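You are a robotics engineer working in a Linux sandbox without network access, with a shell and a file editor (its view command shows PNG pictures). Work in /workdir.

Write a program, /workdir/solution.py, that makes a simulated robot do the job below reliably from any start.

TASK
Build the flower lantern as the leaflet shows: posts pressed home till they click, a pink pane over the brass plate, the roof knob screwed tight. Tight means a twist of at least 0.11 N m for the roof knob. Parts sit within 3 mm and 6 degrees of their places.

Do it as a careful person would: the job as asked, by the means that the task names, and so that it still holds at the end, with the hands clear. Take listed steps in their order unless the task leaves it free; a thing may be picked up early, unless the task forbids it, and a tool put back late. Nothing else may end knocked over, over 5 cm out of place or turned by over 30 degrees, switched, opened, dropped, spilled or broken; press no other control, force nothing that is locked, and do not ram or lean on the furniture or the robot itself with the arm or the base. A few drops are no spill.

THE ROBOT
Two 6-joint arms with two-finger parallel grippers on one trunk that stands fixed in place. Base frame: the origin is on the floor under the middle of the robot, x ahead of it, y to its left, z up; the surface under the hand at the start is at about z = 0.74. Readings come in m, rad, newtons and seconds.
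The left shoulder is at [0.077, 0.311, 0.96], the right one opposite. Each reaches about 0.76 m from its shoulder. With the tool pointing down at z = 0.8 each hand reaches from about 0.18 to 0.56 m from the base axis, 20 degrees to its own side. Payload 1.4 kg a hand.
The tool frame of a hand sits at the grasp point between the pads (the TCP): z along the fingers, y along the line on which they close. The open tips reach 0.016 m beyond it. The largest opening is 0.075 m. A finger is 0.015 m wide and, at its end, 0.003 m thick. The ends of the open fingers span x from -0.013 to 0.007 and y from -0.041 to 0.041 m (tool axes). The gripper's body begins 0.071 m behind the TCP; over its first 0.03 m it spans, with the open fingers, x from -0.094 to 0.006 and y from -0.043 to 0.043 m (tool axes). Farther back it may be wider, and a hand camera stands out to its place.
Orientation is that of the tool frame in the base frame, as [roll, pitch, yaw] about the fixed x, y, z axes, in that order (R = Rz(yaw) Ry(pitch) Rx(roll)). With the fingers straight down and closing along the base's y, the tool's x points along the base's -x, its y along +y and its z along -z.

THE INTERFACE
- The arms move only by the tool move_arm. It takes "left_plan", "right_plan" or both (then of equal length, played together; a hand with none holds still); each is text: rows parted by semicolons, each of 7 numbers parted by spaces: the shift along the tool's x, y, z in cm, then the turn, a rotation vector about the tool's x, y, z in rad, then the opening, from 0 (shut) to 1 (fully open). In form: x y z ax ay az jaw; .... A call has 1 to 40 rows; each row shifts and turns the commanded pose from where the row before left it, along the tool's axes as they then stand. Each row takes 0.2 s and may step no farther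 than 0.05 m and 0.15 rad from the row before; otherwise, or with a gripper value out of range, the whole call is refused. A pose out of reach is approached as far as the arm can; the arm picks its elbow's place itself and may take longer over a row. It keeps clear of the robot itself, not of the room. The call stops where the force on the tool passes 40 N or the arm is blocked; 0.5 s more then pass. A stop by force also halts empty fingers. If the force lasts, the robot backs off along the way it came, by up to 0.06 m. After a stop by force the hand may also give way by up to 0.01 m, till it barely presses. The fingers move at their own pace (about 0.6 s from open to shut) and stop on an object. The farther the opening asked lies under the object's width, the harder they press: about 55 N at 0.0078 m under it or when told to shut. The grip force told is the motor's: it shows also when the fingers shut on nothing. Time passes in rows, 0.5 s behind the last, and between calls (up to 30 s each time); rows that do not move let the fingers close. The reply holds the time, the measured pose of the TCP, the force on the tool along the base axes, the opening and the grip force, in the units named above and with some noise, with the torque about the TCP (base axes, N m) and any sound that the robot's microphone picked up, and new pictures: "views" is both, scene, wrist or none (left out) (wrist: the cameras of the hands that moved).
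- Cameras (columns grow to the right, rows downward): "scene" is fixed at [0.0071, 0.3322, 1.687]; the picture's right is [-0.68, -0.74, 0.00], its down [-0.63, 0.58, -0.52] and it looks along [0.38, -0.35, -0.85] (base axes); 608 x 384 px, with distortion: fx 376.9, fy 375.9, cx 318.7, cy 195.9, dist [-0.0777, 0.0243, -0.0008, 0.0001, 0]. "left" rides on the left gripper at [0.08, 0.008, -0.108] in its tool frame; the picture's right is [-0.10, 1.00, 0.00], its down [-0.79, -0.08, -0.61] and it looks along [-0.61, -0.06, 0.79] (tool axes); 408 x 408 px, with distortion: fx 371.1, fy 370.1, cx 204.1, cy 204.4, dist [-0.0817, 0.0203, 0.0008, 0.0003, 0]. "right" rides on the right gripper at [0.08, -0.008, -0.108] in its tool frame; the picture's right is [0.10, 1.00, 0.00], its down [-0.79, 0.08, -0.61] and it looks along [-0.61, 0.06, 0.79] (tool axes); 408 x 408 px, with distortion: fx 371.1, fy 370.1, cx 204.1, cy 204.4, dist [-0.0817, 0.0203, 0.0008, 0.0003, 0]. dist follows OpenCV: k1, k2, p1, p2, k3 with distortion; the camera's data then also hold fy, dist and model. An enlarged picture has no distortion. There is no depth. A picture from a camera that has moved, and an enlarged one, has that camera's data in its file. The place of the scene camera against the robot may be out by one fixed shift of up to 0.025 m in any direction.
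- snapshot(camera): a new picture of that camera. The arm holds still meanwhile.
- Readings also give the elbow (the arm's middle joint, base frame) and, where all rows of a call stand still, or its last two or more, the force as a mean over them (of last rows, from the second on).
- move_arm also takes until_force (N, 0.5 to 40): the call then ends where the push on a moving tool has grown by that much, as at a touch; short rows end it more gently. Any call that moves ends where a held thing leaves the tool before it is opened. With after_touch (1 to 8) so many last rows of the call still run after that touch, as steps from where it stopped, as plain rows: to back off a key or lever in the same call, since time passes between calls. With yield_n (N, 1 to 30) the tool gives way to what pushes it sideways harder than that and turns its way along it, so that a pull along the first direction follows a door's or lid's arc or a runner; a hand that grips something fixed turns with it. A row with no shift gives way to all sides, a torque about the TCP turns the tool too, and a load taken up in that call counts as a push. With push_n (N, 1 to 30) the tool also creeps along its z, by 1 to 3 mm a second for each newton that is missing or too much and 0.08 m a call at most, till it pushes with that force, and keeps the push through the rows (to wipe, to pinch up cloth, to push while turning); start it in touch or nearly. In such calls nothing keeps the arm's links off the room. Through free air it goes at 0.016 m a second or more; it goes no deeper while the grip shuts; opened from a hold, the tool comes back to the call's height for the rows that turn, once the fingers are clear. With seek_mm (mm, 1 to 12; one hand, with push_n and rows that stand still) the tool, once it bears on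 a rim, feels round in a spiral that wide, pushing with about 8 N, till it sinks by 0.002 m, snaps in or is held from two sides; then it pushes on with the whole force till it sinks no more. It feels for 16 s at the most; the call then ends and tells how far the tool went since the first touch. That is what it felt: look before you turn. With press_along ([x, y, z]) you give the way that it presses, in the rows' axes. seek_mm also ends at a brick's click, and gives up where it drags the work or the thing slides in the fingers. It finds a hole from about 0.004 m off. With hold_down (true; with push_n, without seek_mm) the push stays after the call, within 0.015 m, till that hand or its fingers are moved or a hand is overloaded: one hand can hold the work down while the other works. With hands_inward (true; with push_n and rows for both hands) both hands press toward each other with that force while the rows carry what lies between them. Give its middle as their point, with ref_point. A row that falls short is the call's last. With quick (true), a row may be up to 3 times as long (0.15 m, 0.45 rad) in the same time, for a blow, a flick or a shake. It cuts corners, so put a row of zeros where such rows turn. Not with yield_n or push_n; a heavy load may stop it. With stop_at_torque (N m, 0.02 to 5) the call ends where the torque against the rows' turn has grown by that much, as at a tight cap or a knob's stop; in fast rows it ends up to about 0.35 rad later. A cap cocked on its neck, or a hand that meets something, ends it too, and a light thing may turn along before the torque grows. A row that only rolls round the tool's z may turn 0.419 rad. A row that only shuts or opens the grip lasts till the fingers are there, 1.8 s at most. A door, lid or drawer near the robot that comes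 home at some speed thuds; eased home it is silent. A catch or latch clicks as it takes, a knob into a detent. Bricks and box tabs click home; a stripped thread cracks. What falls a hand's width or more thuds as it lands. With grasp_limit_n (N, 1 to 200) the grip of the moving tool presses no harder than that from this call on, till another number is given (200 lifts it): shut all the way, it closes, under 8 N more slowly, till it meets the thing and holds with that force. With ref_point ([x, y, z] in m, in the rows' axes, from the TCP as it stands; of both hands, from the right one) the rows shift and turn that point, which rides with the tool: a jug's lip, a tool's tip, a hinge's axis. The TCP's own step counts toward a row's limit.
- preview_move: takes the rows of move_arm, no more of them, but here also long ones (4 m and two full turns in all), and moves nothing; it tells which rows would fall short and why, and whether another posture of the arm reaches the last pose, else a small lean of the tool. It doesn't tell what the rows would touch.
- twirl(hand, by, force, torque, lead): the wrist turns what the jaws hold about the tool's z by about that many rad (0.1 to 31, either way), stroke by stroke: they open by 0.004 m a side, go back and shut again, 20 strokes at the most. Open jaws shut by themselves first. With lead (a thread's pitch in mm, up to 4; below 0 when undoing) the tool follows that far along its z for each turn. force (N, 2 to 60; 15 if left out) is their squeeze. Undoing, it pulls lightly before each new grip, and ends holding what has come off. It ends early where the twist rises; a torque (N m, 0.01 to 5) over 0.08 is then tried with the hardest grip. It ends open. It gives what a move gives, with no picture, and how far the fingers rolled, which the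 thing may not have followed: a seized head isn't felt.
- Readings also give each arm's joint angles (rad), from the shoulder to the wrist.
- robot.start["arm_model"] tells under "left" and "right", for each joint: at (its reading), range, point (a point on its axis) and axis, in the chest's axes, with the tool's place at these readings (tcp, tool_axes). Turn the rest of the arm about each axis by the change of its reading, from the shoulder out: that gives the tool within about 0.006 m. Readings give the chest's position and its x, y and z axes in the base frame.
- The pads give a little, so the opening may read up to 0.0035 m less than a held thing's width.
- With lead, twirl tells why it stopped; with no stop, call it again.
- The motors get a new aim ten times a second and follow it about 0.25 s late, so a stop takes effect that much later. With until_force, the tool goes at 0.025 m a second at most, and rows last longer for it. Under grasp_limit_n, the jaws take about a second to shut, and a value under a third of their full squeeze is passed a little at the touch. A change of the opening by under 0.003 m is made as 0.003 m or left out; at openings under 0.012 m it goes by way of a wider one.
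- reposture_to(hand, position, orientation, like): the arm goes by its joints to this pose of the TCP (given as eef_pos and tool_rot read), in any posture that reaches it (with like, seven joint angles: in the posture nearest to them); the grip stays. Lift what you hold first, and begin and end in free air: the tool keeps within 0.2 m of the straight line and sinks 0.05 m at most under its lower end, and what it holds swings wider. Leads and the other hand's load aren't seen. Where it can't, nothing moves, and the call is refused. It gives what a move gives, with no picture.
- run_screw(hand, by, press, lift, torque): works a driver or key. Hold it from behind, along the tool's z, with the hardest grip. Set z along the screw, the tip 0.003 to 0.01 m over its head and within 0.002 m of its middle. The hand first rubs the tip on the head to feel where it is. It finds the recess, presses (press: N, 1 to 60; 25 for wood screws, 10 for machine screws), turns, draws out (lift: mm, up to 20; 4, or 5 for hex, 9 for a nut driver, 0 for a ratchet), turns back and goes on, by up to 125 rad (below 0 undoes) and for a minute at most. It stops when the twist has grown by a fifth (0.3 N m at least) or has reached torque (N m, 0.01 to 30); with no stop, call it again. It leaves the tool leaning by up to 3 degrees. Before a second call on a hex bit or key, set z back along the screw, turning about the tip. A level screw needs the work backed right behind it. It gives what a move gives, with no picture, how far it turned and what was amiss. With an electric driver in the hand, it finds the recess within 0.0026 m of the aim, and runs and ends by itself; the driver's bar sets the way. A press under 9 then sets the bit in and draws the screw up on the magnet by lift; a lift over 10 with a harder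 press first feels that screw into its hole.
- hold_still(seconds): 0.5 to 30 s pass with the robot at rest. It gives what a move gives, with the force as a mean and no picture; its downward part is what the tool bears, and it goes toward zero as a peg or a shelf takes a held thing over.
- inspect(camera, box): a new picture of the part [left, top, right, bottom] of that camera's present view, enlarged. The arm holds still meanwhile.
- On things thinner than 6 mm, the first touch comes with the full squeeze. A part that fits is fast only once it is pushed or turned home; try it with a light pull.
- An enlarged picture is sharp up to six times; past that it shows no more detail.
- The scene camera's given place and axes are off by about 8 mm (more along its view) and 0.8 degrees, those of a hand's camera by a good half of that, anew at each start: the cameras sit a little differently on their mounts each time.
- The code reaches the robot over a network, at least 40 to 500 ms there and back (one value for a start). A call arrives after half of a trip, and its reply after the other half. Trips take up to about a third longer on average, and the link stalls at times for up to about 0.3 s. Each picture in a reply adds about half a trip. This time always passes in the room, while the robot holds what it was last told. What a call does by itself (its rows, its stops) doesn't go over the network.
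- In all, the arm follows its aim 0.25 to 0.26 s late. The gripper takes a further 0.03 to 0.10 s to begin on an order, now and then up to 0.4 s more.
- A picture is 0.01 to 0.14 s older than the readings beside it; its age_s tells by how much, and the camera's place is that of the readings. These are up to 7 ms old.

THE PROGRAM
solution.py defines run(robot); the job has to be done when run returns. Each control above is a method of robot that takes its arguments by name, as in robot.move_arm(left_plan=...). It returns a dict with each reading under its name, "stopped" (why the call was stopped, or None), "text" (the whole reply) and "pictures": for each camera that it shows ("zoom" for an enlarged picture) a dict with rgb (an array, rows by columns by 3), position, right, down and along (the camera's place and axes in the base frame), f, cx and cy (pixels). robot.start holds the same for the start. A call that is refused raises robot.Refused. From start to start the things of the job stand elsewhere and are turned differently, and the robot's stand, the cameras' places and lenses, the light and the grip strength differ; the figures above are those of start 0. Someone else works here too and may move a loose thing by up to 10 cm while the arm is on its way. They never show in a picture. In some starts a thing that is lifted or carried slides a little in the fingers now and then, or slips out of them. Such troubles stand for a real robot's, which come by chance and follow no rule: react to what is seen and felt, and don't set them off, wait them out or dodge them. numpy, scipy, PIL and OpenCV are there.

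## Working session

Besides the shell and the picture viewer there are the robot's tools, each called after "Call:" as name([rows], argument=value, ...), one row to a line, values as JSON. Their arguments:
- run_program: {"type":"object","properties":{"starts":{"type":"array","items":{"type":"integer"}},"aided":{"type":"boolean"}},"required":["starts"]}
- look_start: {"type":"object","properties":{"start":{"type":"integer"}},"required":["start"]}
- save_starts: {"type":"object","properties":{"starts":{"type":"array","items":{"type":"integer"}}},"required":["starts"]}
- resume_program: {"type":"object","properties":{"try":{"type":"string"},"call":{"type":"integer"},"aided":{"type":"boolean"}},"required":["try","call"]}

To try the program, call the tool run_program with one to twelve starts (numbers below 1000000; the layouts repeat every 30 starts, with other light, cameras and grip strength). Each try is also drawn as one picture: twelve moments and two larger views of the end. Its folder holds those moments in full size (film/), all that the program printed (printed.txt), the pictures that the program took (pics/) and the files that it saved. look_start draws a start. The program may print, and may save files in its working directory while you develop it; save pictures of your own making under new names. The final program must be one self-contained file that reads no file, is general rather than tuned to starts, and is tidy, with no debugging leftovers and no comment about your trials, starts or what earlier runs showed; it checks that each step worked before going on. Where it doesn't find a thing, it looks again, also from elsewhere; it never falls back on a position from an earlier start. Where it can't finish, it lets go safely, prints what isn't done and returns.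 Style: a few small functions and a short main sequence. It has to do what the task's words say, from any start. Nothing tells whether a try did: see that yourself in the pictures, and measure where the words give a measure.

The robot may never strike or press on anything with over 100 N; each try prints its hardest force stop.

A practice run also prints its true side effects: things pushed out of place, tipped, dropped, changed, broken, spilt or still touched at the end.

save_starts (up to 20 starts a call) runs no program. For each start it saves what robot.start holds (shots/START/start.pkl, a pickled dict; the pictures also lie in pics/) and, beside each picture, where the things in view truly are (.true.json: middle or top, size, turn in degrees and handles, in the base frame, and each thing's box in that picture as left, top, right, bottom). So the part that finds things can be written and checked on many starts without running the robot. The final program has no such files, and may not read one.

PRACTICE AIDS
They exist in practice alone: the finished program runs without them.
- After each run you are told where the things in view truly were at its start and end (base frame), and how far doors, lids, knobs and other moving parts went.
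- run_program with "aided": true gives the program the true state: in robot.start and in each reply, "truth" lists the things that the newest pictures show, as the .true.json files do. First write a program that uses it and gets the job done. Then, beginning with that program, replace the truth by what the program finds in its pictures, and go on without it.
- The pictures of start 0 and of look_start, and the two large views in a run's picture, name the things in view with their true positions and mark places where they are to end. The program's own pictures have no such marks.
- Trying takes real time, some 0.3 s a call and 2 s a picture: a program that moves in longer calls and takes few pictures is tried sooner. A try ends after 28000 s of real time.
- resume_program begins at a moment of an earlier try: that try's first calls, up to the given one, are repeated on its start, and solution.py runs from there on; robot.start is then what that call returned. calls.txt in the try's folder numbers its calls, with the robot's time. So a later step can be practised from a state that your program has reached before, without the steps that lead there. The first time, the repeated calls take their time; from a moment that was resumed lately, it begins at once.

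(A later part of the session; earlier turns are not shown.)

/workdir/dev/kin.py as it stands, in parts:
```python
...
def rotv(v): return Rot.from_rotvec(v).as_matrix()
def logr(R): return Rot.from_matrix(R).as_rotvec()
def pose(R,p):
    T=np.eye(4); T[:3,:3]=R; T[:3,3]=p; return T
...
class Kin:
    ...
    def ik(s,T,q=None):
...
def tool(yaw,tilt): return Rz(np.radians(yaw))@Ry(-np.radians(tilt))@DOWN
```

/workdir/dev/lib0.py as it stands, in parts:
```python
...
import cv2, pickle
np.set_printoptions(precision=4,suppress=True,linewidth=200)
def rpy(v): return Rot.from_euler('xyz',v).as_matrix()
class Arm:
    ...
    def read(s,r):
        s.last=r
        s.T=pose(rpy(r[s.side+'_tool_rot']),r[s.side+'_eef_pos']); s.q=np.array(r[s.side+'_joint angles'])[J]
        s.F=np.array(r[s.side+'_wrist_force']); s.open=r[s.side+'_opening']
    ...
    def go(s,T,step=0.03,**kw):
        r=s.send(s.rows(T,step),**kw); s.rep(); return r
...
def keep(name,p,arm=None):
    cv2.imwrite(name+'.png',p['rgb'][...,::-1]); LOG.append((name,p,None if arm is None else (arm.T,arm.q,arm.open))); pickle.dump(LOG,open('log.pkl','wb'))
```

```bash
cd /workdir/runs/006_start22; head -60 printed.txt | cut -c1-220; cat > /workdir/dev/mont.py <<'EOF'
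#!/usr/bin/env python3
import sys,cv2,numpy as np,os
def mont(ims,out,cols=3,size=None):
    if size: ims=[cv2.resize(i,(size,int(size*i.shape[0]/i.shape[1])),interpolation=cv2.INTER_AREA if size<i.shape[1] else cv2.INTER_CUBIC) for i in ims]
    h=max(i.shape[0] for i in ims);w=max(i.shape[1] for i in ims)
    ims=[cv2.copyMakeBorder(i,0,h-i.shape[0],0,w-i.shape[1],0) for i in ims]
    while len(ims)%cols: ims.append(np.zeros_like(ims[0]))
    cv2.imwrite(out,np.vstack([np.hstack(ims[i:i+cols]) for i in range(0,len(ims),cols)]))
if __name__=='__main__':
    ims=[]
    for f in sys.argv[4:]:
        i=cv2.imread(f); cv2.putText(i,os.path.basename(f)[:-4],(3,12),0,0.45,(0,255,255),1); ims.append(i)
    mont(ims,'/workdir/v/'+sys.argv[1]+'.png',int(sys.argv[2]),int(sys.argv[3]))
EOF
chmod +x /workdir/dev/mont.py; /workdir/dev/mont.py m 4 0 base1.png base1_z0.png base2.png base2_z0.png panes.png panes_z0.png roof.png roof_z0.png posts.png posts_z0.png posts2_z0.png frame.png
```

```text
right t 2.0 cmd [ 0.33 -0.3   0.95] err mm [-1.2  0.3 -0.1] deg [-0.0925  0.2861  0.4925] F [-4.5 -0.2 -0.9] q [ 0.003  0.166  1.766  1.215  1.573 -0.005] None
time_s: 2.0
left_eef_pos: [0.3175, 0.1029, 0.9726]
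left_tool_rot: [-3.133, 0.002, 3.136]
left_wrist_force: [-0.8, 1.5, -1.1]
left_moment: [-0.01, 0.01, 0.01]
left_opening: 0.075
left_finger_force: 0.1
left_joint angles: [0.576, 0.335, 0.0, 1.463, 1.339, 1.564, 0.571]
left_elbow: [0.149, 0.2422, 1.2089]
right_eef_pos: [0.3288, -0.2997, 0.9499]
right_tool_rot: [-3.14, -0.005, -3.133]
right_wrist_force: [-4.5, -0.2, -0.9]
right_moment: [0.03, 0.07, 0.07]
right_opening: 0.075
right_finger_force: 0.0
right_joint angles: [0.003, 0.166, 0.0, 1.766, 1.215, 1.573, -0.005]
right_elbow: [0.1231, -0.3, 1.2201]
right joints allow a turn about the tool's z of: [2.094, -2.094]
chest position: [0.0001, 0.0, 0.9599]
chest axes: [[1.0, 0.0, 0.0], [0.0, 1.0, 0.0], [0.0, 0.0, 1.0]]
right t 4.2 cmd [ 0.43 -0.1   0.88] err mm [-2.7 -0.4  0.4] deg [0.0885 0.3174 0.5079] F [-6.  -3.1 -0.1] q [0.48  0.62  1.393 0.979 1.646 0.466] None
right t 5.7 cmd [ 0.5  -0.1   0.86] err mm [-0.4  0.4  1.4] deg [-0.0898 -0.0841  0.0074] F [-9.4 -4.8 -1.3] q [0.415 0.934 0.922 1.126 1.644 0.41 ] None
right t 6.8 cmd [ 0.5   -0.099  0.86 ] err mm [ 0.  -0.1  1.2] deg [-0.0898 -0.1987  0.0073] F [-6.3 -3.2  0.7] q [0.417 0.935 0.918 1.126 1.644 0.412] None
right t 7.6 cmd [ 0.5   -0.098  0.86 ] err mm [ 0.9 -0.2  1.3] deg [ 0.0229 -0.3132 -0.0298] F [-10.7  -5.9  -1.9] q [0.419 0.941 0.911 1.127 1.644 0.412] None
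right t 8.4 cmd [ 0.5   -0.097  0.86 ] err mm [ 1.3 -0.5  1.3] deg [ 0.0233 -0.3705  0.0954] F [-7.5 -4.6 -0.6] q [0.419 0.941 0.908 1.127 1.644 0.412] None
right t 9.2 cmd [ 0.5   -0.096  0.86 ] err mm [ 0.  -0.3  0.7] deg [-0.0894 -0.1989  0.2471] F [-3.9 -2.2  0. ] q [0.422 0.941 0.911 1.127 1.644 0.412] None
right t 9.9 cmd [ 0.5   -0.095  0.86 ] err mm [ 0.2 -0.5  0.1] deg [-0.0894 -0.1989  0.2471] F [6.3 1.9 1.2] q [0.424 0.946 0.902 1.131 1.644 0.412] None
right t 10.7 cmd [ 0.5   -0.094  0.86 ] err mm [ 1.  -0.6  1. ] deg [-0.0892 -0.1989  0.3617] F [-6.2 -3.4 -1.5] q [0.426 0.951 0.892 1.136 1.644 0.412] None
right t 11.5 cmd [ 0.5   -0.095  0.86 ] err mm [0.8 0.  0.6] deg [-0.0892 -0.1989  0.3617] F [0.3 0.3 1.3] q [0.424 0.949 0.894 1.134 1.644 0.412] None
right t 12.3 cmd [ 0.5   -0.096  0.86 ] err mm [-0.3 -0.6 -0.7] deg [-0.203   0.0873  0.2848] F [5.6 3.7 1.1] q [0.422 0.948 0.902 1.133 1.644 0.412] None
right t 13.1 cmd [ 0.5   -0.097  0.86 ] err mm [-1.1 -0.6 -1.5] deg [-0.2596  0.202   0.1606] F [5.2 2.8 0. ] q [0.421 0.946 0.909 1.133 1.644 0.412] None
right t 13.9 cmd [ 0.5   -0.098  0.86 ] err mm [-0.7 -0.3 -1.7] deg [-0.3158  0.2022  0.0362] F [ 6.6  4.4 -0.3] q [0.419 0.946 0.911 1.131 1.644 0.412] None
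right t 14.7 cmd [ 0.5   -0.099  0.86 ] err mm [-0.9 -0.3 -1.4] deg [-0.3158  0.2022  0.0362] F [11.   5.3  0.6] q [0.417 0.942 0.918 1.127 1.644 0.412] None
right t 15.5 cmd [ 0.5  -0.1   0.86] err mm [-1.5  0.  -1.5] deg [-0.3157  0.3171 -0.0781] F [ 6.7  4.2 -0.2] q [0.415 0.939 0.923 1.126 1.644 0.41 ] None
right t 16.3 cmd [ 0.499 -0.1    0.86 ] err mm [-0.5 -0.1 -1.5] deg [-0.3157  0.3171 -0.0781] F [7.4 2.6 0.5] q [0.415 0.939 0.923 1.126 1.644 0.41 ] None
right t 17.1 cmd [ 0.498 -0.1    0.86 ] err mm [-0.7 -0.5 -2.1] deg [-0.316   0.3168  0.0365] F [6.7 3.1 0.3] q [0.417 0.932 0.937 1.119 1.644 0.41 ] None
right t 17.9 cmd [ 0.497 -0.1    0.86 ] err mm [-0.5 -0.6 -1.3] deg [-0.316   0.3168  0.0365] F [6.8 3.9 0.7] q [0.417 0.927 0.944 1.117 1.644 0.41 ] None
right t 18.7 cmd [ 0.496 -0.1    0.86 ] err mm [-0.9 -0.4 -1.3] deg [-0.3163  0.3164  0.1511] F [9.6 5.2 0.6] q [0.419 0.92  0.958 1.11  1.644 0.41 ] None
right t 19.5 cmd [ 0.495 -0.1    0.86 ] err mm [-0.9 -0.6 -1.5] deg [-0.3163  0.3164  0.1511] F [10.4  4.9  0. ] q [0.419 0.915 0.97  1.105 1.644 0.41 ] None
right t 20.3 cmd [ 0.494 -0.1    0.86 ] err mm [-0.8 -0.7 -1.4] deg [-0.3163  0.3164  0.1511] F [7.2 3.3 1.5] q [0.419 0.909 0.977 1.101 1.644 0.41 ] None
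right t 21.1 cmd [ 0.494 -0.1    0.861] err mm [-0.8 -0.7 -2.4] deg [-0.3163  0.3164  0.1511] F [7.1 2.7 0.7] q [0.419 0.909 0.977 1.101 1.644 0.41 ] None
right t 21.9 cmd [ 0.494 -0.1    0.862] err mm [-0.2 -0.4 -1.8] deg [-0.2029  0.0875  0.1703] F [ 5.   2.8 -1.2] q [0.419 0.906 0.976 1.101 1.644 0.41 ] None
right t 22.6 cmd [ 0.494 -0.1    0.863] err mm [ 0.1  0.  -2.3] deg [-0.2027 -0.0271  0.1701] F [-0.5 -0.3 -3.2] q [0.421 0.908 0.972 1.103 1.644 0.41 ] None
right t 23.5 cmd [ 0.494 -0.1    0.864] err mm [ 1.  -0.3 -1.1] deg [-0.0897 -0.0842  0.1899] F [8.2 4.1 0.1] q [0.419 0.906 0.965 1.108 1.644 0.41 ] None
right t 24.3 cmd [ 0.494 -0.1    0.865] err mm [ 0.4  0.1 -2.1] deg [-0.2028  0.0302  0.1702] F [ 0.4  0.2 -2.1] q [0.421 0.908 0.965 1.11  1.644 0.41 ] None
right t 25.1 cmd [ 0.494 -0.1    0.866] err mm [ 0.9 -0.3 -2.1] deg [-0.0897 -0.0842  0.1899] F [ 0.8  0.2 -1.1] q [0.419 0.908 0.96  1.115 1.644 0.41 ] None
right t 25.9 cmd [ 0.494 -0.1    0.865] err mm [-0.3 -0.7 -1.3] deg [-0.2029  0.0875  0.1703] F [7.8 4.1 1.3] q [0.419 0.904 0.965 1.114 1.644 0.41 ] None
right t 26.7 cmd [ 0.494 -0.1    0.864] err mm [-0.4 -0.6 -0.6] deg [-0.2029  0.0875  0.1703] F [5.  2.9 0.1] q [0.419 0.906 0.965 1.114 1.644 0.41 ] None
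right t 27.5 cmd [ 0.494 -0.1    0.863] err mm [-0.9 -0.7 -0.2] deg [-0.2031  0.2021  0.1705] F [ 3.3  1.6 -0.1] q [0.421 0.904 0.969 1.112 1.644 0.41 ] None
right t 28.3 cmd [ 0.494 -0.1    0.862] err mm [ 0.  -1.1 -0.1] deg [-0.2029  0.0875  0.1703] F [2.5 1.7 0.8] q [0.419 0.906 0.97  1.108 1.644 0.41 ] None
right t 29.1 cmd [ 0.494 -0.1    0.861] err mm [ 0.  -1.1  0.4] deg [-0.2029  0.0875  0.1703] F [ 1.1 -0.6  0.8] q [0.419 0.906 0.972 1.107 1.644 0.41 ] None
right t 29.9 cmd [ 0.494 -0.1    0.86 ] err mm [-0.7 -0.8  0.1] deg [-0.2029  0.0875  0.1703] F [6.3 2.2 1.2] q [0.419 0.904 0.981 1.1   1.644 0.41 ] None
right t 31.1 cmd [ 0.5  -0.1   0.92] err mm [-0.1 -0.2 -1.1] deg [-0.316   0.3168  0.0365] F [5.4 3.1 1.6] q [0.415 0.988 0.592 1.408 1.644 0.408] None
right t 33.3 cmd [ 0.52 -0.33  0.91] err mm [-2.1 -0.8 -1.4] deg [-0.3012  0.5197 -0.1995] F [ 9.  -0.6  1.2] q [-0.066  0.602  1.319  0.88   1.555 -0.063] None
right t 35.6 cmd [ 0.33 -0.4   0.9 ] err mm [ 0.8  0.4 -0.4] deg [ 0.2044 -0.5162 -0.3195] F [ 4.7 -2.   0. ] q [-0.311  0.26   1.852  1.023  1.566 -0.305] None
left t 37.7 cmd [0.45 0.17 0.95] err mm [-2.3 -0.3  0.3] deg [-0.1963  0.5759  0.4229] F [-5.8  1.8 -2.4] q [0.335 0.391 1.468 0.962 1.681 0.325] None
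left t 39.2 cmd [0.55 0.17 0.9 ] err mm [0.5 0.1 0.8] deg [-0.0847 -0.3402  0.289 ] F [-10.7   2.6  -2.1] q [0.267 0.827 0.972 1.    1.662 0.257] None
left t 40.8 cmd [0.5  0.17 0.84] err mm [-2.1  0.4 -1.4] deg [-0.1783  0.4355 -0.1935] F [ 6.3 -2.1 -0.5] q [0.316 0.539 1.751 0.354 1.721 0.276] None
left t 42.7 cmd [0.41 0.27 0.87] err mm [-0.4 -0.1 -0.2] deg [ 0.2062 -0.114   0.3206] F [-1.7  1.6  0. ] q [0.077 0.532 1.59  1.016 1.574 0.082] None
```

View /workdir/v/m.png

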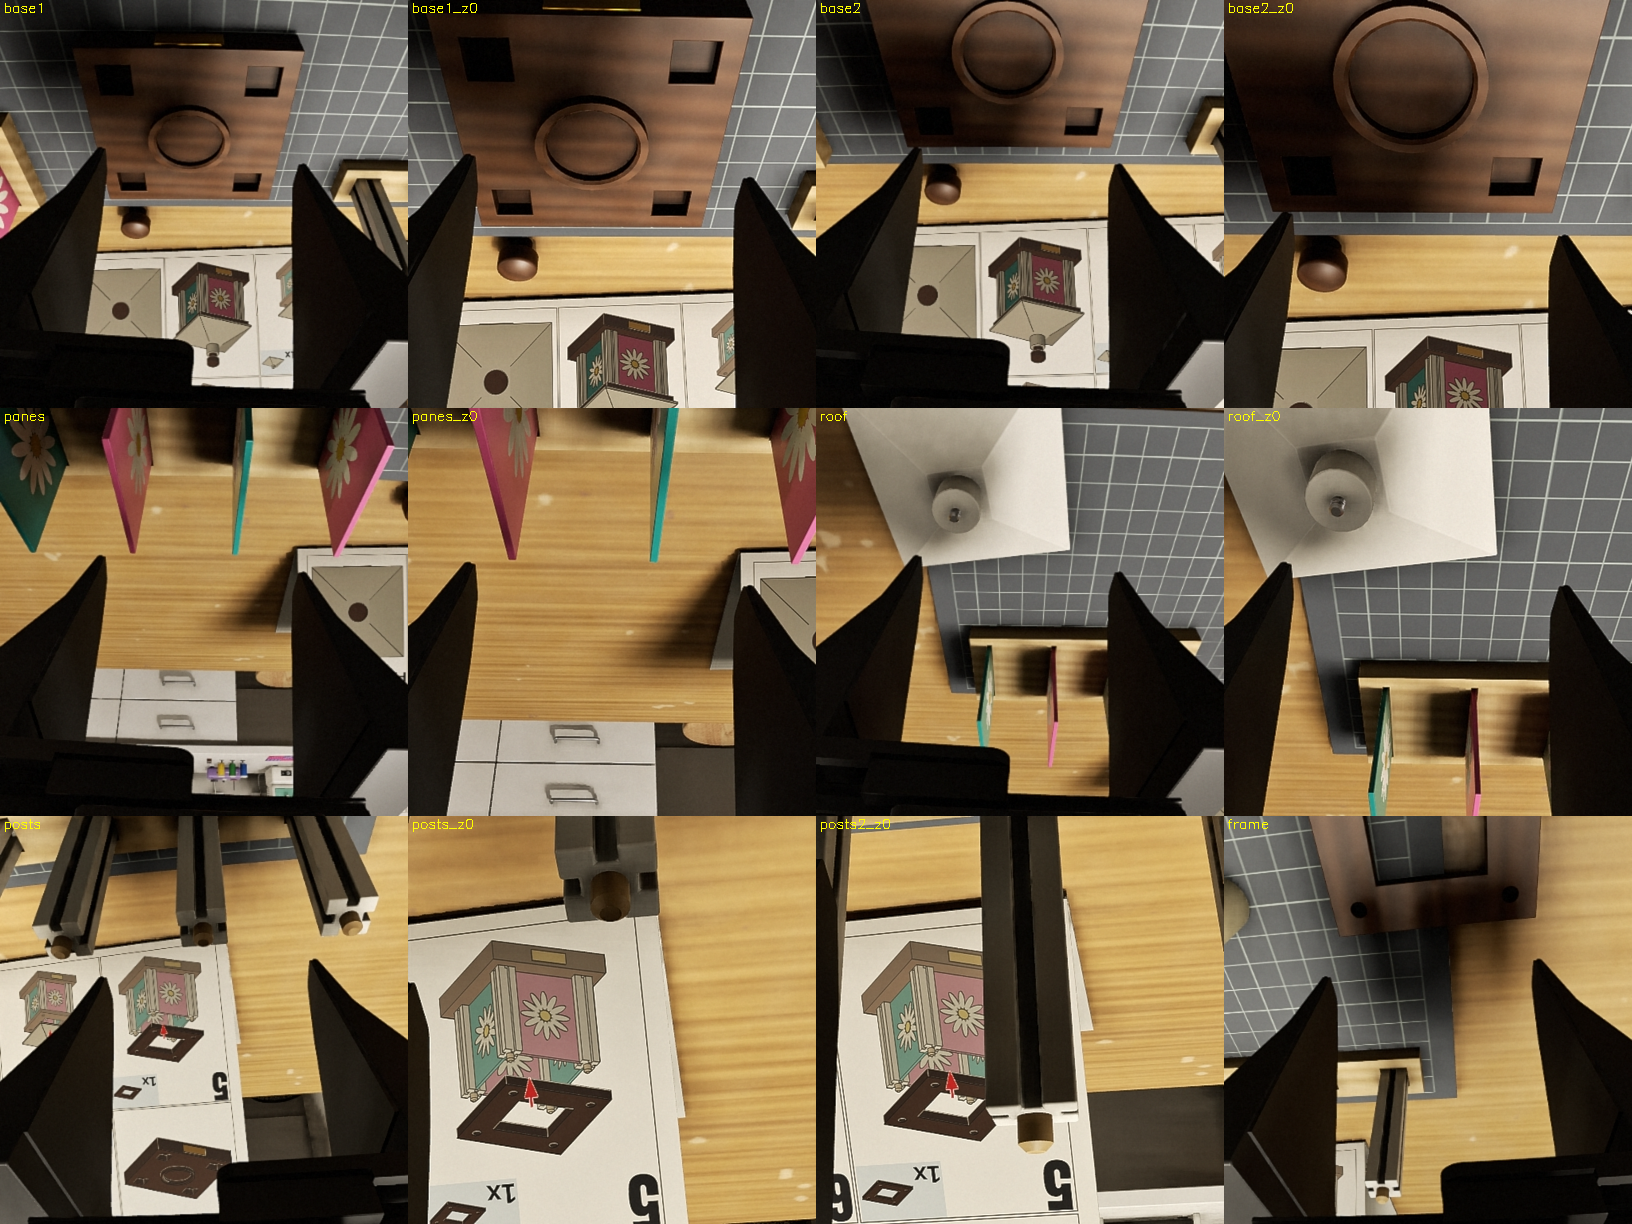

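```bash
cd /workdir/dev; cat > t2.py <<'EOF'
from lib0 import *
L={n:(p,a) for n,p,a in pickle.load(open('../runs/006_start22/log.pkl','rb'))}
p,a=L['base1']; print({k:v for k,v in p.items() if k!='rgb'})
p,a=L['base1_z0']; print({k:v for k,v in p.items() if k!='rgb'})
im=L['base1'][0]['rgb']
g=(255*(im/255.)**0.5).astype(np.uint8)
cv2.imwrite('../v/a.png',cv2.resize(g[:260],None,fx=3,fy=3,interpolation=cv2.INTER_CUBIC)[...,::-1])
EOF
python3 t2.py
```

```text
{'position': array([ 0.3309, -0.1093,  0.9738]), 'right': array([-0.1061,  0.9942, -0.0151]), 'down': array([0.673, 0.083, 0.735]), 'along': array([ 0.732 ,  0.0678, -0.6779]), 'f': 371.1, 'cx': 204.1, 'cy': 204.4, 'fy': 370.1, 'dist': array([-0.0817,  0.0203,  0.0008,  0.0003,  0.    ]), 'model': 'radial', 'age_s': 0.051}
{'position': array([ 0.3309, -0.1093,  0.9738]), 'right': array([-0.1062,  0.9942, -0.015 ]), 'down': array([0.673 , 0.083 , 0.7349]), 'along': array([ 0.7319,  0.068 , -0.6779]), 'f': 511.0, 'cx': 204.1, 'cy': 233.8, 'age_s': 0.043}
```

View /workdir/v/a.png

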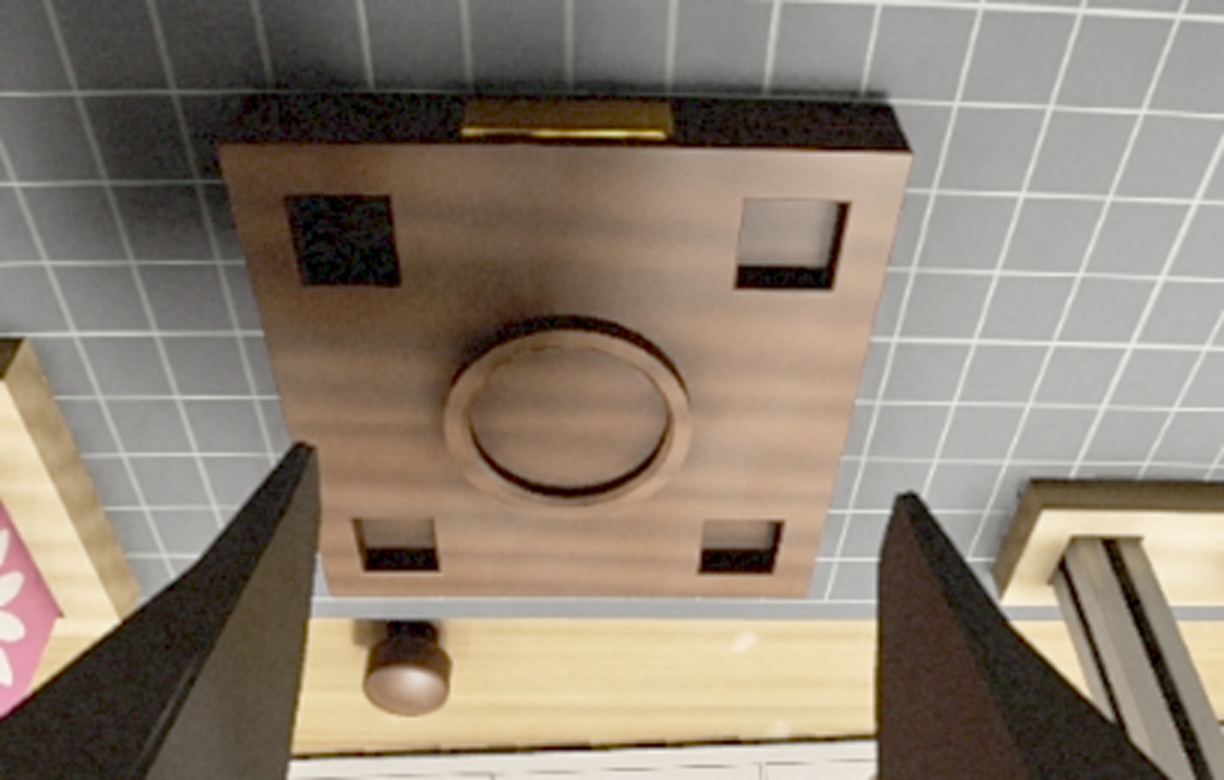

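```bash
cd /workdir/dev; cat > t2.py <<'EOF'
from lib0 import *
from scipy.optimize import least_squares
L={n:(p,a) for n,p,a in pickle.load(open('../runs/006_start22/log.pkl','rb'))}
p,a=L['base1']
K=np.array([[p['f'],0,p['cx']],[0,p['fy'],p['cy']],[0,0,1]])
px=(np.array([[219,142],[911,153],[808,597],[328,595]])+.5)/3-.5
B=np.array([0.493,-0.1,0])
X=np.array([[-1,-1],[-1,1],[1,1],[1,-1]])*0.066; X=np.c_[X,[0.774]*4]+B
ok,rv,tv=cv2.solvePnP(X,px,K,p['dist'],flags=cv2.SOLVEPNP_IPPE)
rv,tv=cv2.solvePnPRefineLM(X,px,K,p['dist'],rv,tv)
R=rotv(rv.ravel()).T; c=-R@tv.ravel()
R0=np.c_[p['right'],p['down'],p['along']]
print(c,p['position'],np.degrees(logr(R@R0.T)))
def back(u,z):
    u=(np.array(u,float)+.5)/3-.5
    n=cv2.undistortPoints(u.reshape(-1,1,2),K,p['dist']).reshape(-1,2); d=np.c_[n,np.ones(len(n))]@R.T
    return 1000*(c+d*((z-c[2])/d[:,2])[:,None]-B)[:,:2]
print(back([[287,197],[388,196],[400,286],[303,285],[744,199],[850,202],[833,289],[735,289],[354,518],[434,518],[439,571],[364,571],[703,520],[783,521],[773,574],[698,573]],0.774))
print('ring',back([[443,425],[692,425],[468,420],[670,420],[568,332],[568,505],[568,346],[568,497]],0.778))
for z in (0.748,0.750,0.752): print('grid',z,back([[980,9],[968,102],[955,193],[945,272],[937,343],[930,407],[1072,104],[1172,106],[73,93],[170,93],[180,182],[190,262],[888,104],[700,601],[700,619]],z).ravel())
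EOF
python3 t2.py
```

```text
[ 0.7862 -0.1285  1.3771] [ 0.3309 -0.1093  0.9738] [ -42.7865 -104.573    -9.5115]
[[ -61.526   267.8491]
 [-112.9822  229.5348]
 [ -68.9986  178.2213]
 [ -23.1546  216.4574]
 [-322.9334   70.8413]
 [-396.9171   14.0175]
 [-317.6527  -22.0832]
 [-253.1378   28.4249]
 [  66.1415   89.8451]
 [  32.3807   57.8971]
 [  54.9671   33.7522]
 [  85.7463   63.8257]
 [ -93.0487  -62.0742]
 [-134.891  -102.3035]
 [ -99.0826 -119.1764]
 [ -61.5756  -81.6986]]
ring [[ -14.9544   94.0692]
 [-138.8399  -15.3603]
 [ -29.025    86.0682]
 [-129.8868   -2.7067]
 [-126.4967   84.4657]
 [ -32.3669    6.3768]
 [-118.439    77.7749]
 [ -36.4788    9.7844]]
grid 0.748 [-739.828    57.382  -624.3984    4.2345 -522.4313  -41.6526 -443.2892  -78.7355 -378.4154 -110.2599 -323.9062 -137.0954 -731.1993  -66.8565 -847.3289 -143.4703  -27.4137  420.1432  -75.5734
  385.1951  -31.9295  329.8258    4.7192  282.6254 -546.967    51.8478  -62.3671  -96.8331  -52.5264 -104.3359]
grid 0.75 [-736.5438   57.109  -621.4812    4.1304 -519.8383  -41.6108 -440.9478  -78.5757 -376.2803 -109.9999 -321.9443 -136.7501 -727.9426  -66.7345 -843.703  -143.1048  -26.3945  418.7168  -74.4011
  383.8799  -30.896   328.6866    5.6363  281.6363 -544.2961   51.5924  -61.2368  -96.6158  -51.4273 -104.0948]
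grid 0.752 [-733.2597   56.836  -618.564     4.0264 -517.2453  -41.5689 -438.6064  -78.416  -374.1452 -109.74   -319.9825 -136.4048 -724.6859  -66.6126 -840.0771 -142.7392  -25.3753  417.2905  -73.2287
  382.5646  -29.8624  327.5474    6.5533  280.6472 -541.6251   51.337   -60.1065  -96.3985  -50.3283 -103.8537]
```

```bash
cd /workdir/dev; python3 - <<'EOF'
s=open('t2.py').read()
s=s.replace("ok,rv,tv=cv2.solvePnP(X,px,K,p['dist'],flags=cv2.SOLVEPNP_IPPE)","R0=np.c_[p['right'],p['down'],p['along']]; rv=logr(R0.T).reshape(3,1).copy(); tv=(-R0.T@p['position']).reshape(3,1).copy()")
s=s.replace("precision=4","precision=1")+"\n"
s=s.replace("print(back([[287","np.set_printoptions(precision=1)\nprint(back([[287").replace("0.774))","0.774).ravel())").replace("0.778))","0.778).ravel())")
open('t2.py','w').write(s)
EOF
python3 t2.py
```

```text
[ 0.3243 -0.0974  0.975 ] [ 0.3309 -0.1093  0.9738] [ 1.9892 -2.9073 -4.5205]
[-54.5 -55.  -54.7 -35.2 -34.  -35.1 -34.2 -55.5 -55.1  34.8 -55.1  55.9 -34.8  56.  -34.2  35.2  35.5 -54.9  35.3 -34.4  55.7 -35.   55.9 -55.3  35.4  34.6  35.5  55.4  56.1  55.6  55.9  35.1]
ring [  0.7 -28.7   0.1  28.6  -0.8 -22.9  -1.4  23.4 -25.5   0.1  26.4  -0.1 -21.9   0.1  23.6  -0. ]
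grid 0.748 [ -83.5   81.1  -64.4   83.6  -43.4   86.1  -23.    88.9   -2.4   92.    18.3   95.2  -65.   106.   -65.7  127.9  -63.8 -102.8  -63.6  -82.5  -43.4  -85.5  -23.1  -88.3  -63.3   66.7   98.2   41.
  107.2   41.8]
grid 0.75 [ -84.2   80.4  -65.3   82.9  -44.5   85.3  -24.2   88.1   -3.9   91.2   16.6   94.4  -65.9  105.1  -66.6  126.8  -64.7 -101.9  -64.5  -81.7  -44.5  -84.7  -24.4  -87.5  -64.2   66.2   95.9   40.7
  104.8   41.5]
grid 0.752 [ -85.    79.7  -66.3   82.2  -45.6   84.6  -25.5   87.4   -5.3   90.4   15.    93.6  -66.8  104.2  -67.5  125.7  -65.6 -100.9  -65.4  -81.   -45.6  -83.9  -25.7  -86.7  -65.2   65.6   93.5   40.3
  102.3   41.1]
```

```bash
cd /workdir; cat > solution.py <<'EOF'
import sys; sys.path.insert(0,'/workdir/dev')
from lib0 import *
def run(robot):
    R=Arm(robot,'right'); L=Arm(robot,'left')
    pickle.dump(robot.start,open('start.pkl','wb'))
    base=[t for c in [robot.start['truth']] for t in (c['things'] if isinstance(c,dict) else c) if t['name']=='lantern base'][0]['centre']
    print(base)
    bx,by=base[:2]
    n=[0]
    def view(a,yaw,tilt,p):
        T=pose(tool(yaw,tilt),p)
        q,e=a.k.ik(T)
        if e>1e-3: print('skip',a.side,yaw,tilt,p); return
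        r=a.go(T,0.04,views='wrist'); n[0]+=1
        keep(f'{a.side}{n[0]:02d}',r['pictures'][a.side],a)
    L.go(pose(tool(0,0),[0.25,0.4,0.99]))
    for a,s in((R,-1),(L,1)):
        for yaw,tilt,p in [(0,0,[0.27,s*.3,0.98]),(0,0,[0.3,s*.1,0.98]),(0,0,[0.33,by,0.95]),(0,10,[0.42,by,0.93]),(0,25,[bx-.03,by,0.90]),(0,20,[bx-0.05,by,0.85]),
            (-s*40,20,[bx-.02,by+s*.02,0.87]),(-s*90,20,[bx,by+s*.03,0.90]),(-s*90,10,[bx,by+s*.15,0.93]),(-s*60,10,[bx-.08,by+s*.1,0.95]),(0,20,[bx,by+s*.2,0.92]),(0,10,[bx-.08,by+s*.25,0.92]),(0,0,[0.33,by+s*.3,0.92]),(s*30,0,[0.36,by+s*.2,0.92]),(s*60,0,[0.36,by+s*.2,0.90]),(0,0,[0.3,by+s*.12,0.86]),(-s*45,0,[0.3,by+s*.12,0.86]),(0,0,[0.27,s*.3,0.98])]:
            view(a,yaw,tilt,p)
        a.go(pose(tool(0,0),[0.25,s*0.45,0.99]))
    r=robot.snapshot(camera='scene'); keep('scene',r['pictures']['scene'])
EOF
```

```text
(no output)
```

Call:
run_program(starts=[22,15,3], aided=true)

```text
start 22: the program ran to its end; ended at 58 s after 33 calls; force stops 0; side effects: none; picture: runs/007_start22/film.png
truly, at the start (base frame, m): candle cup middle [0.286, 0.102, 0.755], turned 60.0 degrees; battery candle middle [0.404, 0.138, 0.778], turned 54.0 degrees; flower pane middle [0.536, -0.252, 0.797], turned 0.0 degrees; flower pane middle [0.536, -0.312, 0.797], turned 0.0 degrees; flower pane middle [0.536, -0.432, 0.797], turned 0.0 degrees; flower pane middle [0.536, -0.372, 0.797], turned 0.0 degrees; top frame middle [0.367, 0.271, 0.753], turned 1.0 degrees; lantern roof middle [0.341, -0.439, 0.783], turned 98.0 degrees; lantern post middle [0.553, 0.23, 0.807], turned -90.0 degrees; lantern post middle [0.553, 0.17, 0.807], turned -90.0 degrees; lantern post middle [0.553, 0.11, 0.807], turned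 -90.0 degrees; lantern post middle [0.553, 0.05, 0.807], turned -90.0 degrees; roof knob middle [0.615, -0.153, 0.754], turned 63.0 degrees; lantern base middle [0.493, -0.1, 0.763], turned -90.0 degrees; work board middle [0.448, -0.1, 0.753], turned -90.0 degrees
truly, at the end (base frame, m): candle cup middle [0.286, 0.102, 0.755], turned 60.0 degrees; battery candle middle [0.404, 0.138, 0.778], turned 54.0 degrees; flower pane middle [0.536, -0.252, 0.797], turned 0.0 degrees; flower pane middle [0.536, -0.312, 0.797], turned 0.0 degrees; flower pane middle [0.536, -0.432, 0.797], turned 0.0 degrees; flower pane middle [0.536, -0.372, 0.797], turned 0.0 degrees; top frame middle [0.367, 0.271, 0.753], turned 1.0 degrees; lantern roof middle [0.341, -0.439, 0.783], turned 98.0 degrees; lantern post middle [0.553, 0.23, 0.807], turned -90.0 degrees; lantern post middle [0.553, 0.17, 0.807], turned -90.0 degrees; lantern post middle [0.553, 0.11, 0.807], turned -90.0 degrees; lantern post middle [0.553, 0.05, 0.807], turned -90.0 degrees; roof knob middle [0.615, -0.153, 0.754], turned 63.0 degrees
 1.5 -0.8] q [ 0.389  0.197  2.107  0.84   1.573 -0.387] None
right t 33.5 cmd [ 0.27 -0.3   0.98] err mm [ 0.7  0.5 -1.6] deg [-0.2055 -0.1153  0.3775] F [ 0.7  0.  -2. ] q [ 0.005 -0.068  1.897  1.311  1.574 -0.002] None
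right t 35.4 cmd [ 0.25 -0.45  0.99] err mm [-0.6 -0.3 -1.5] deg [-0.6072 -0.1129 -0.321 ] F [-3.   2.3 -2.4] q [-0.569  0.016  1.775  1.344  1.578 -0.564] None
left t 36.5 cmd [0.27 0.3  0.98] err mm [-1.6  1.3  0.4] deg [-0.1485  0.0001 -0.0913] F [-3.3  1.2 -1.6] q [-0.005 -0.075  1.895  1.321  1.569 -0.009] None
left t 38.4 cmd [0.3  0.1  0.98] err mm [-0.2  0.1 -1.1] deg [-0.4927 -0.2283 -0.2068] F [-4.5  2.5 -3.4] q [0.611 0.281 1.506 1.347 1.566 0.609] None
skip left 0 0 [0.33, -0.1, 0.95]
skip left 0 10 [0.42, -0.1, 0.93]
skip left 0 25 [0.46299999999999997, -0.1, 0.9]
skip left 0 20 [0.443, -0.1, 0.85]
skip left -40 20 [0.473, -0.08, 0.87]
skip left -90 20 [0.493, -0.07, 0.9]
skip left -90 10 [0.493, 0.04999999999999999, 0.93]
left t 40.9 cmd [0.413 0.    0.95 ] err mm [ 1.   1.4 -0.2] deg [-0.1341 -0.5075  0.2733] F [-7.4  6.7 -3.3] q [ 0.712  0.843  0.733  1.391  1.518 -0.326] None
left t 43.4 cmd [0.493 0.1   0.92 ] err mm [-1.3  0.5 -1.1] deg [ 0.0323  0.4048 -0.0798] F [-6.   2.8 -1.4] q [0.445 0.689 1.133 1.007 1.716 0.421] None
left t 44.7 cmd [0.413 0.15  0.92 ] err mm [-0.1  0.5 -0.4] deg [ 0.091  -0.3129  0.4511] F [ 6.6 -3.1  1.3] q [0.389 0.445 1.501 1.03  1.641 0.389] None
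left t 45.9 cmd [0.33 0.2  0.92] err mm [ 1.6  1.2 -1.7] deg [ 0.4929 -0.3429  0.2073] F [ 4.9 -2.   0.2] q [0.307 0.246 1.792 1.1   1.58  0.311] None
left t 47.6 cmd [0.36 0.1  0.92] err mm [1.2 1.7 0.3] deg [ 0.035  -0.2442 -0.287 ] F [-5.3  4.3 -0.8] q [0.48  0.44  1.524 1.175 1.573 0.998] None
left t 49.2 cmd [0.36 0.1  0.9 ] err mm [-0.4  0.6 -1.2] deg [ 0.289   0.2689 -0.3781] F [ 3.3 -2.2  0.4] q [0.466 0.382 1.693 1.073 1.573 1.508] None
left t 51.7 cmd [0.3  0.02 0.86] err mm [0.1 0.9 0. ] deg [-0.0337 -0.1147  0.2631] F [-5.8  5.4 -0.4] q [0.777 0.559 1.59  0.993 1.573 0.782] None
left t 53.8 cmd [0.3  0.02 0.86] err mm [ 1.4  0.9 -0.8] deg [ 0.0648 -0.0642  0.5045] F [ 4.5 -5.4 -1.4] q [0.85  0.614 1.503 1.023 1.573 0.073] None
left t 56.1 cmd [0.27 0.3  0.98] err mm [ 1.   0.2 -0.6] deg [ 0.0916 -0.1717  0.206 ] F [-2.6  0.9 -2.4] q [ 0.    -0.068  1.894  1.314  1.573  0.003] None
left t 58.0 cmd [0.25 0.45 0.99] err mm [-0.1  1.3  0.7] deg [ 0.4931 -0.1698  0.4931] F [-3.5 -2.6 -3.1] q [-0.571  0.017  1.765  1.351  1.576 -0.564] None

start 15: the program ran to its end; ended at 83 s after 40 calls; force stops 0; side effects: none; picture: runs/007_start15/film.png
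truly, at the start (base frame, m): candle cup middle [0.395, 0.221, 0.758], turned -142.0 degrees; battery candle middle [0.302, 0.133, 0.778], turned -131.0 degrees; flower pane middle [0.536, -0.152, 0.797], turned 0.0 degrees; flower pane middle [0.536, -0.212, 0.797], turned 0.0 degrees; flower pane middle [0.536, -0.332, 0.797], turned 0.0 degrees; flower pane middle [0.536, -0.272, 0.797], turned 0.0 degrees; top frame middle [0.378, 0.371, 0.753], turned 110.0 degrees; lantern roof middle [0.335, -0.255, 0.783], turned -96.0 degrees; lantern post middle [0.553, 0.33, 0.807], turned -90.0 degrees; lantern post middle [0.553, 0.27, 0.807], turned -90.0 degrees; lantern post middle [0.553, 0.21, 0.807], turned -90.0 degrees; lantern post middle [0.553, 0.15, 0.807], turned -90.0 degrees; roof knob middle [0.362, -0.133, 0.762], turned 16.0 degrees; lantern base middle [0.493, 0.0, 0.763], turned -90.0 degrees; work board middle [0.448, 0.0, 0.753], turned -90.0 degrees
truly, at the end (base frame, m): candle cup middle [0.395, 0.221, 0.758], turned -142.0 degrees; battery candle middle [0.302, 0.133, 0.778], turned -131.0 degrees; flower pane middle [0.536, -0.152, 0.797], turned 0.0 degrees; flower pane middle [0.536, -0.212, 0.797], turned 0.0 degrees; flower pane middle [0.536, -0.332, 0.797], turned 0.0 degrees; flower pane middle [0.536, -0.272, 0.797], turned 0.0 degrees; top frame middle [0.378, 0.371, 0.753], turned 110.0 degrees; lantern roof middle [0.335, -0.255, 0.783], turned -96.0 degrees; lantern post middle [0.553, 0.33, 0.807], turned -90.0 degrees; lantern post middle [0.553, 0.27, 0.807], turned -90.0 degrees; lantern post middle [0.553, 0.21, 0.807], turned -90.0 degrees; roof knob middle [0.362, -0.133, 0.762], turned 16.0 degrees
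65 1.065 1.41  1.566 0.757] None
left t 49.3 cmd [0.42 0.   0.93] err mm [-2.3  1.   1.4] deg [-0.0902  0.3169  0.0757] F [-7.9  7.  -2.9] q [0.675 0.857 0.784 1.368 1.674 0.67 ] None
left t 51.1 cmd [0.463 0.    0.9  ] err mm [-1.8  0.6 -1.5] deg [-0.3957  0.4194  0.0234] F [ 7.5 -5.7  1.4] q [0.675 0.75  1.121 0.923 1.829 0.632] None
left t 52.5 cmd [0.443 0.    0.85 ] err mm [1.1 2.3 2.1] deg [ 0.2458 -0.398  -0.2296] F [ 2.7 -1.6  1.5] q [0.682 0.782 1.239 0.84  1.794 0.646] None
left t 54.8 cmd [0.473 0.02  0.87 ] err mm [0.2 0.7 0.9] deg [ 0.0044 -0.2969  0.56  ] F [ 3.5 -2.5  0.7] q [ 0.593  0.787  1.161  0.841  1.541 -0.091] None
left t 57.5 cmd [0.493 0.03  0.9  ] err mm [0.4 1.2 0.5] deg [-0.1105 -0.3011  0.2361] F [-9.9  6.5 -2.4] q [ 0.529  0.969  0.703  1.283  1.272 -1.011] None
left t 59.5 cmd [0.493 0.15  0.93 ] err mm [0.8 1.1 2. ] deg [-0.1984 -0.0904  0.3141] F [-7.4  2.9 -2.1] q [ 0.36   0.792  0.892  1.391  1.405 -1.203] None
left t 61.6 cmd [0.413 0.1   0.95 ] err mm [-0.6  0.7 -0.6] deg [-0.202   0.1827 -0.2404] F [ 7.3 -4.1  1.6] q [ 0.531  0.534  1.25   1.208  1.478 -0.515] None
left t 64.4 cmd [0.493 0.2   0.92 ] err mm [-1.2  1.1  0.3] deg [-0.1936 -0.1105 -0.2764] F [-6.5  1.2 -0.6] q [0.232 0.524 1.396 0.88  1.644 0.215] None
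left t 66.1 cmd [0.413 0.25  0.92 ] err mm [-0.9 -0.2 -1.2] deg [ 0.0905 -0.1984  0.3937] F [-0.5 -0.2 -1.8] q [0.138 0.342 1.651 0.974 1.599 0.141] None
left t 67.7 cmd [0.33 0.3  0.92] err mm [-0.8  0.7 -1. ] deg [ 0.0349 -0.401   0.2633] F [ 5.3 -0.3  1.7] q [-0.002  0.178  1.873  1.084  1.573  0.003] None
left t 69.8 cmd [0.36 0.2  0.92] err mm [-0.7  1.5 -1.8] deg [-0.2211 -0.2587 -0.4017] F [-4.1  1.3 -0.9] q [0.223 0.302 1.723 1.112 1.569 0.74 ] None
left t 71.9 cmd [0.36 0.2  0.9 ] err mm [-1.4  1.  -1.6] deg [-0.0451  0.2644 -0.3787] F [ 4.6 -0.5  0.2] q [0.187 0.258 1.861 1.026 1.569 1.227] None
left t 74.7 cmd [0.3  0.12 0.86] err mm [-0.5  0.3  0.1] deg [-0.0913 -0.0004  0.4923] F [-3.7  2.2 -0.5] q [0.564 0.337 1.92  0.883 1.571 0.572] None
left t 77.2 cmd [0.3  0.12 0.86] err mm [1.2 0.1 0. ] deg [-0.2262 -0.0985  0.5043] F [ 5.1 -3.   0.1] q [ 0.658  0.368  1.876  0.894  1.569 -0.119] None
left t 79.7 cmd [0.27 0.3  0.98] err mm [1.2 1.2 0.7] deg [-0.1483 -0.1149  0.2057] F [-0.3 -0.9 -3. ] q [-0.009 -0.066  1.887  1.319  1.567 -0.005] None
left t 81.9 cmd [0.25 0.45 0.99] err mm [0.2 1.1 1.2] deg [ 0.092  -0.2289  0.3779] F [-2.8 -0.5 -1.6] q [-0.574  0.023  1.758  1.356  1.571 -0.565] None

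start 3: the program ran to its end; ended at 65 s after 37 calls; force stops 0; side effects: none; picture: runs/007_start3/film.png
truly, at the start (base frame, m): candle cup middle [0.306, 0.11, 0.758], turned 66.0 degrees; battery candle middle [0.279, 0.191, 0.774], turned 122.0 degrees; flower pane middle [0.536, -0.202, 0.797], turned 0.0 degrees; flower pane middle [0.536, -0.262, 0.797], turned 0.0 degrees; flower pane middle [0.536, -0.382, 0.797], turned 0.0 degrees; flower pane middle [0.536, -0.322, 0.797], turned 0.0 degrees; top frame middle [0.441, 0.197, 0.753], turned -8.0 degrees; lantern roof middle [0.34, -0.39, 0.783], turned 116.0 degrees; lantern post middle [0.553, 0.28, 0.807], turned -90.0 degrees; lantern post middle [0.553, 0.22, 0.807], turned -90.0 degrees; lantern post middle [0.553, 0.16, 0.807], turned -90.0 degrees; lantern post middle [0.553, 0.1, 0.807], turned -90.0 degrees; roof knob middle [0.353, -0.245, 0.762], turned 142.0 degrees; work board middle [0.448, -0.05, 0.753], turned -90.0 degrees; lantern base middle [0.493, -0.05, 0.763], turned -90.0 degrees
truly, at the end (base frame, m): candle cup middle [0.306, 0.11, 0.758], turned 66.0 degrees; battery candle middle [0.279, 0.191, 0.774], turned 122.0 degrees; flower pane middle [0.536, -0.202, 0.797], turned 0.0 degrees; flower pane middle [0.536, -0.262, 0.797], turned 0.0 degrees; flower pane middle [0.536, -0.382, 0.797], turned 0.0 degrees; flower pane middle [0.536, -0.322, 0.797], turned 0.0 degrees; top frame middle [0.441, 0.197, 0.753], turned -8.0 degrees; lantern roof middle [0.34, -0.39, 0.783], turned 116.0 degrees; lantern post middle [0.553, 0.28, 0.807], turned -90.0 degrees; lantern post middle [0.553, 0.22, 0.807], turned -90.0 degrees; lantern post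 middle [0.553, 0.16, 0.807], turned -90.0 degrees; lantern post middle [0.553, 0.1, 0.807], turned -90.0 degrees; roof knob middle [0.353, -0.245, 0.762], turned 142.0 degrees
 [-0.007 -0.068  1.888  1.326  1.567 -0.012] None
left t 37.6 cmd [0.3  0.1  0.98] err mm [-0.5 -1.   0.7] deg [-0.492   0.1728 -0.2051] F [-4.2  3.7 -2.6] q [0.613 0.288 1.492 1.36  1.562 0.607] None
skip left 0 0 [0.33, -0.05, 0.95]
skip left 0 10 [0.42, -0.05, 0.93]
left t 39.6 cmd [ 0.463 -0.05   0.9  ] err mm [-0.9  3.3 -0.6] deg [-0.2906  0.191  -0.1583] F [-7.2  8.4 -1.7] q [0.749 0.941 0.778 1.094 1.857 0.702] None
left t 40.7 cmd [ 0.443 -0.05   0.85 ] err mm [-0.6  2.3  0.2] deg [ 0.3547 -0.1111  0.0383] F [-2.3  3.7  1.6] q [0.761 0.958 0.929 1.002 1.815 0.728] None
left t 42.8 cmd [ 0.473 -0.03   0.87 ] err mm [1.7 0.  0.3] deg [-0.2053 -0.197   0.4776] F [-10.7   7.   -2.3] q [ 0.672  0.955  0.86   0.972  1.566 -0.017] None
skip left -90 20 [0.493, -0.020000000000000004, 0.9]
left t 45.1 cmd [0.493 0.1   0.93 ] err mm [-1.   1.5 -1.1] deg [ 0.0883 -0.0894  0.6004] F [-6.4  2.7 -2.7] q [ 0.459  0.916  0.681  1.464  1.417 -1.096] None
left t 46.9 cmd [0.413 0.05  0.95 ] err mm [-1.7  0.6 -1.9] deg [-0.1521  0.6678 -0.0795] F [ 7.6 -5.1  2.5] q [ 0.628  0.667  1.045  1.278  1.491 -0.414] None
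left t 49.4 cmd [0.493 0.15  0.92 ] err mm [-1.2 -0.   0.1] deg [-0.3003  0.2914 -0.5439] F [-7.8  3.3 -0.7] q [0.344 0.593 1.286 0.934 1.679 0.318] None
left t 50.8 cmd [0.413 0.2   0.92 ] err mm [ 1.   0.2 -0.1] deg [ 0.2028 -0.0837  0.2417] F [ 7.7 -2.8 -0.3] q [0.267 0.389 1.581 1.004 1.621 0.265] None
left t 52.2 cmd [0.33 0.25 0.92] err mm [ 1.3 -0.4 -2.1] deg [ 0.0918 -0.1716  0.3779] F [ 5.8 -1.4  1.6] q [0.159 0.202 1.848 1.086 1.573 0.166] None
left t 53.9 cmd [0.36 0.15 0.92] err mm [ 0.4  0.7 -0.7] deg [-0.2209 -0.2589 -0.2871] F [-6.6  2.1 -2.2] q [0.36  0.36  1.639 1.138 1.569 0.876] None
left t 55.6 cmd [0.36 0.15 0.9 ] err mm [-0.9  0.6 -0.5] deg [ 0.0492  0.5408 -0.3221] F [ 1.8 -0.8 -0.5] q [0.333 0.309 1.791 1.051 1.569 1.375] None
left t 58.2 cmd [0.3  0.07 0.86] err mm [-0.3  1.   0.4] deg [0.0228 0.172  0.3777] F [-3.8  3.5  1.1] q [0.677 0.442 1.768 0.935 1.569 0.684] None
left t 60.3 cmd [0.3  0.07 0.86] err mm [ 0.2  0.4 -0.4] deg [-0.1455 -0.0171  0.5044] F [-0.7  0.2  1.1] q [ 0.763  0.48   1.712  0.948  1.569 -0.014] None
left t 62.4 cmd [0.27 0.3  0.98] err mm [-1.1  1.4 -2.6] deg [ 0.2064 -0.1712  0.378 ] F [ 1.4 -0.4 -2.2] q [-0.002 -0.077  1.908  1.306  1.574  0.005] None
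left t 64.4 cmd [0.25 0.45 0.99] err mm [-0.4  1.4  1.1] deg [ 0.6076 -0.1693  0.4932] F [-3.3 -3.4 -2.6] q [-0.572  0.016  1.765  1.353  1.578 -0.564] None
```

```bash
cd /workdir; ls runs; grep -h skip runs/00[789]*/printed.txt
```

```text
002_start1
004_start19
005_start19
006_start22
007_start15
007_start22
007_start3
skip left 0 0 [0.33, -0.1, 0.95]
skip left 0 10 [0.42, -0.1, 0.93]
skip left 0 25 [0.46299999999999997, -0.1, 0.9]
skip left 0 20 [0.443, -0.1, 0.85]
skip left -40 20 [0.473, -0.08, 0.87]
skip left -90 20 [0.493, -0.07, 0.9]
skip left -90 10 [0.493, 0.04999999999999999, 0.93]
skip left 0 0 [0.33, -0.05, 0.95]
skip left 0 10 [0.42, -0.05, 0.93]
skip left -90 20 [0.493, -0.020000000000000004, 0.9]
```

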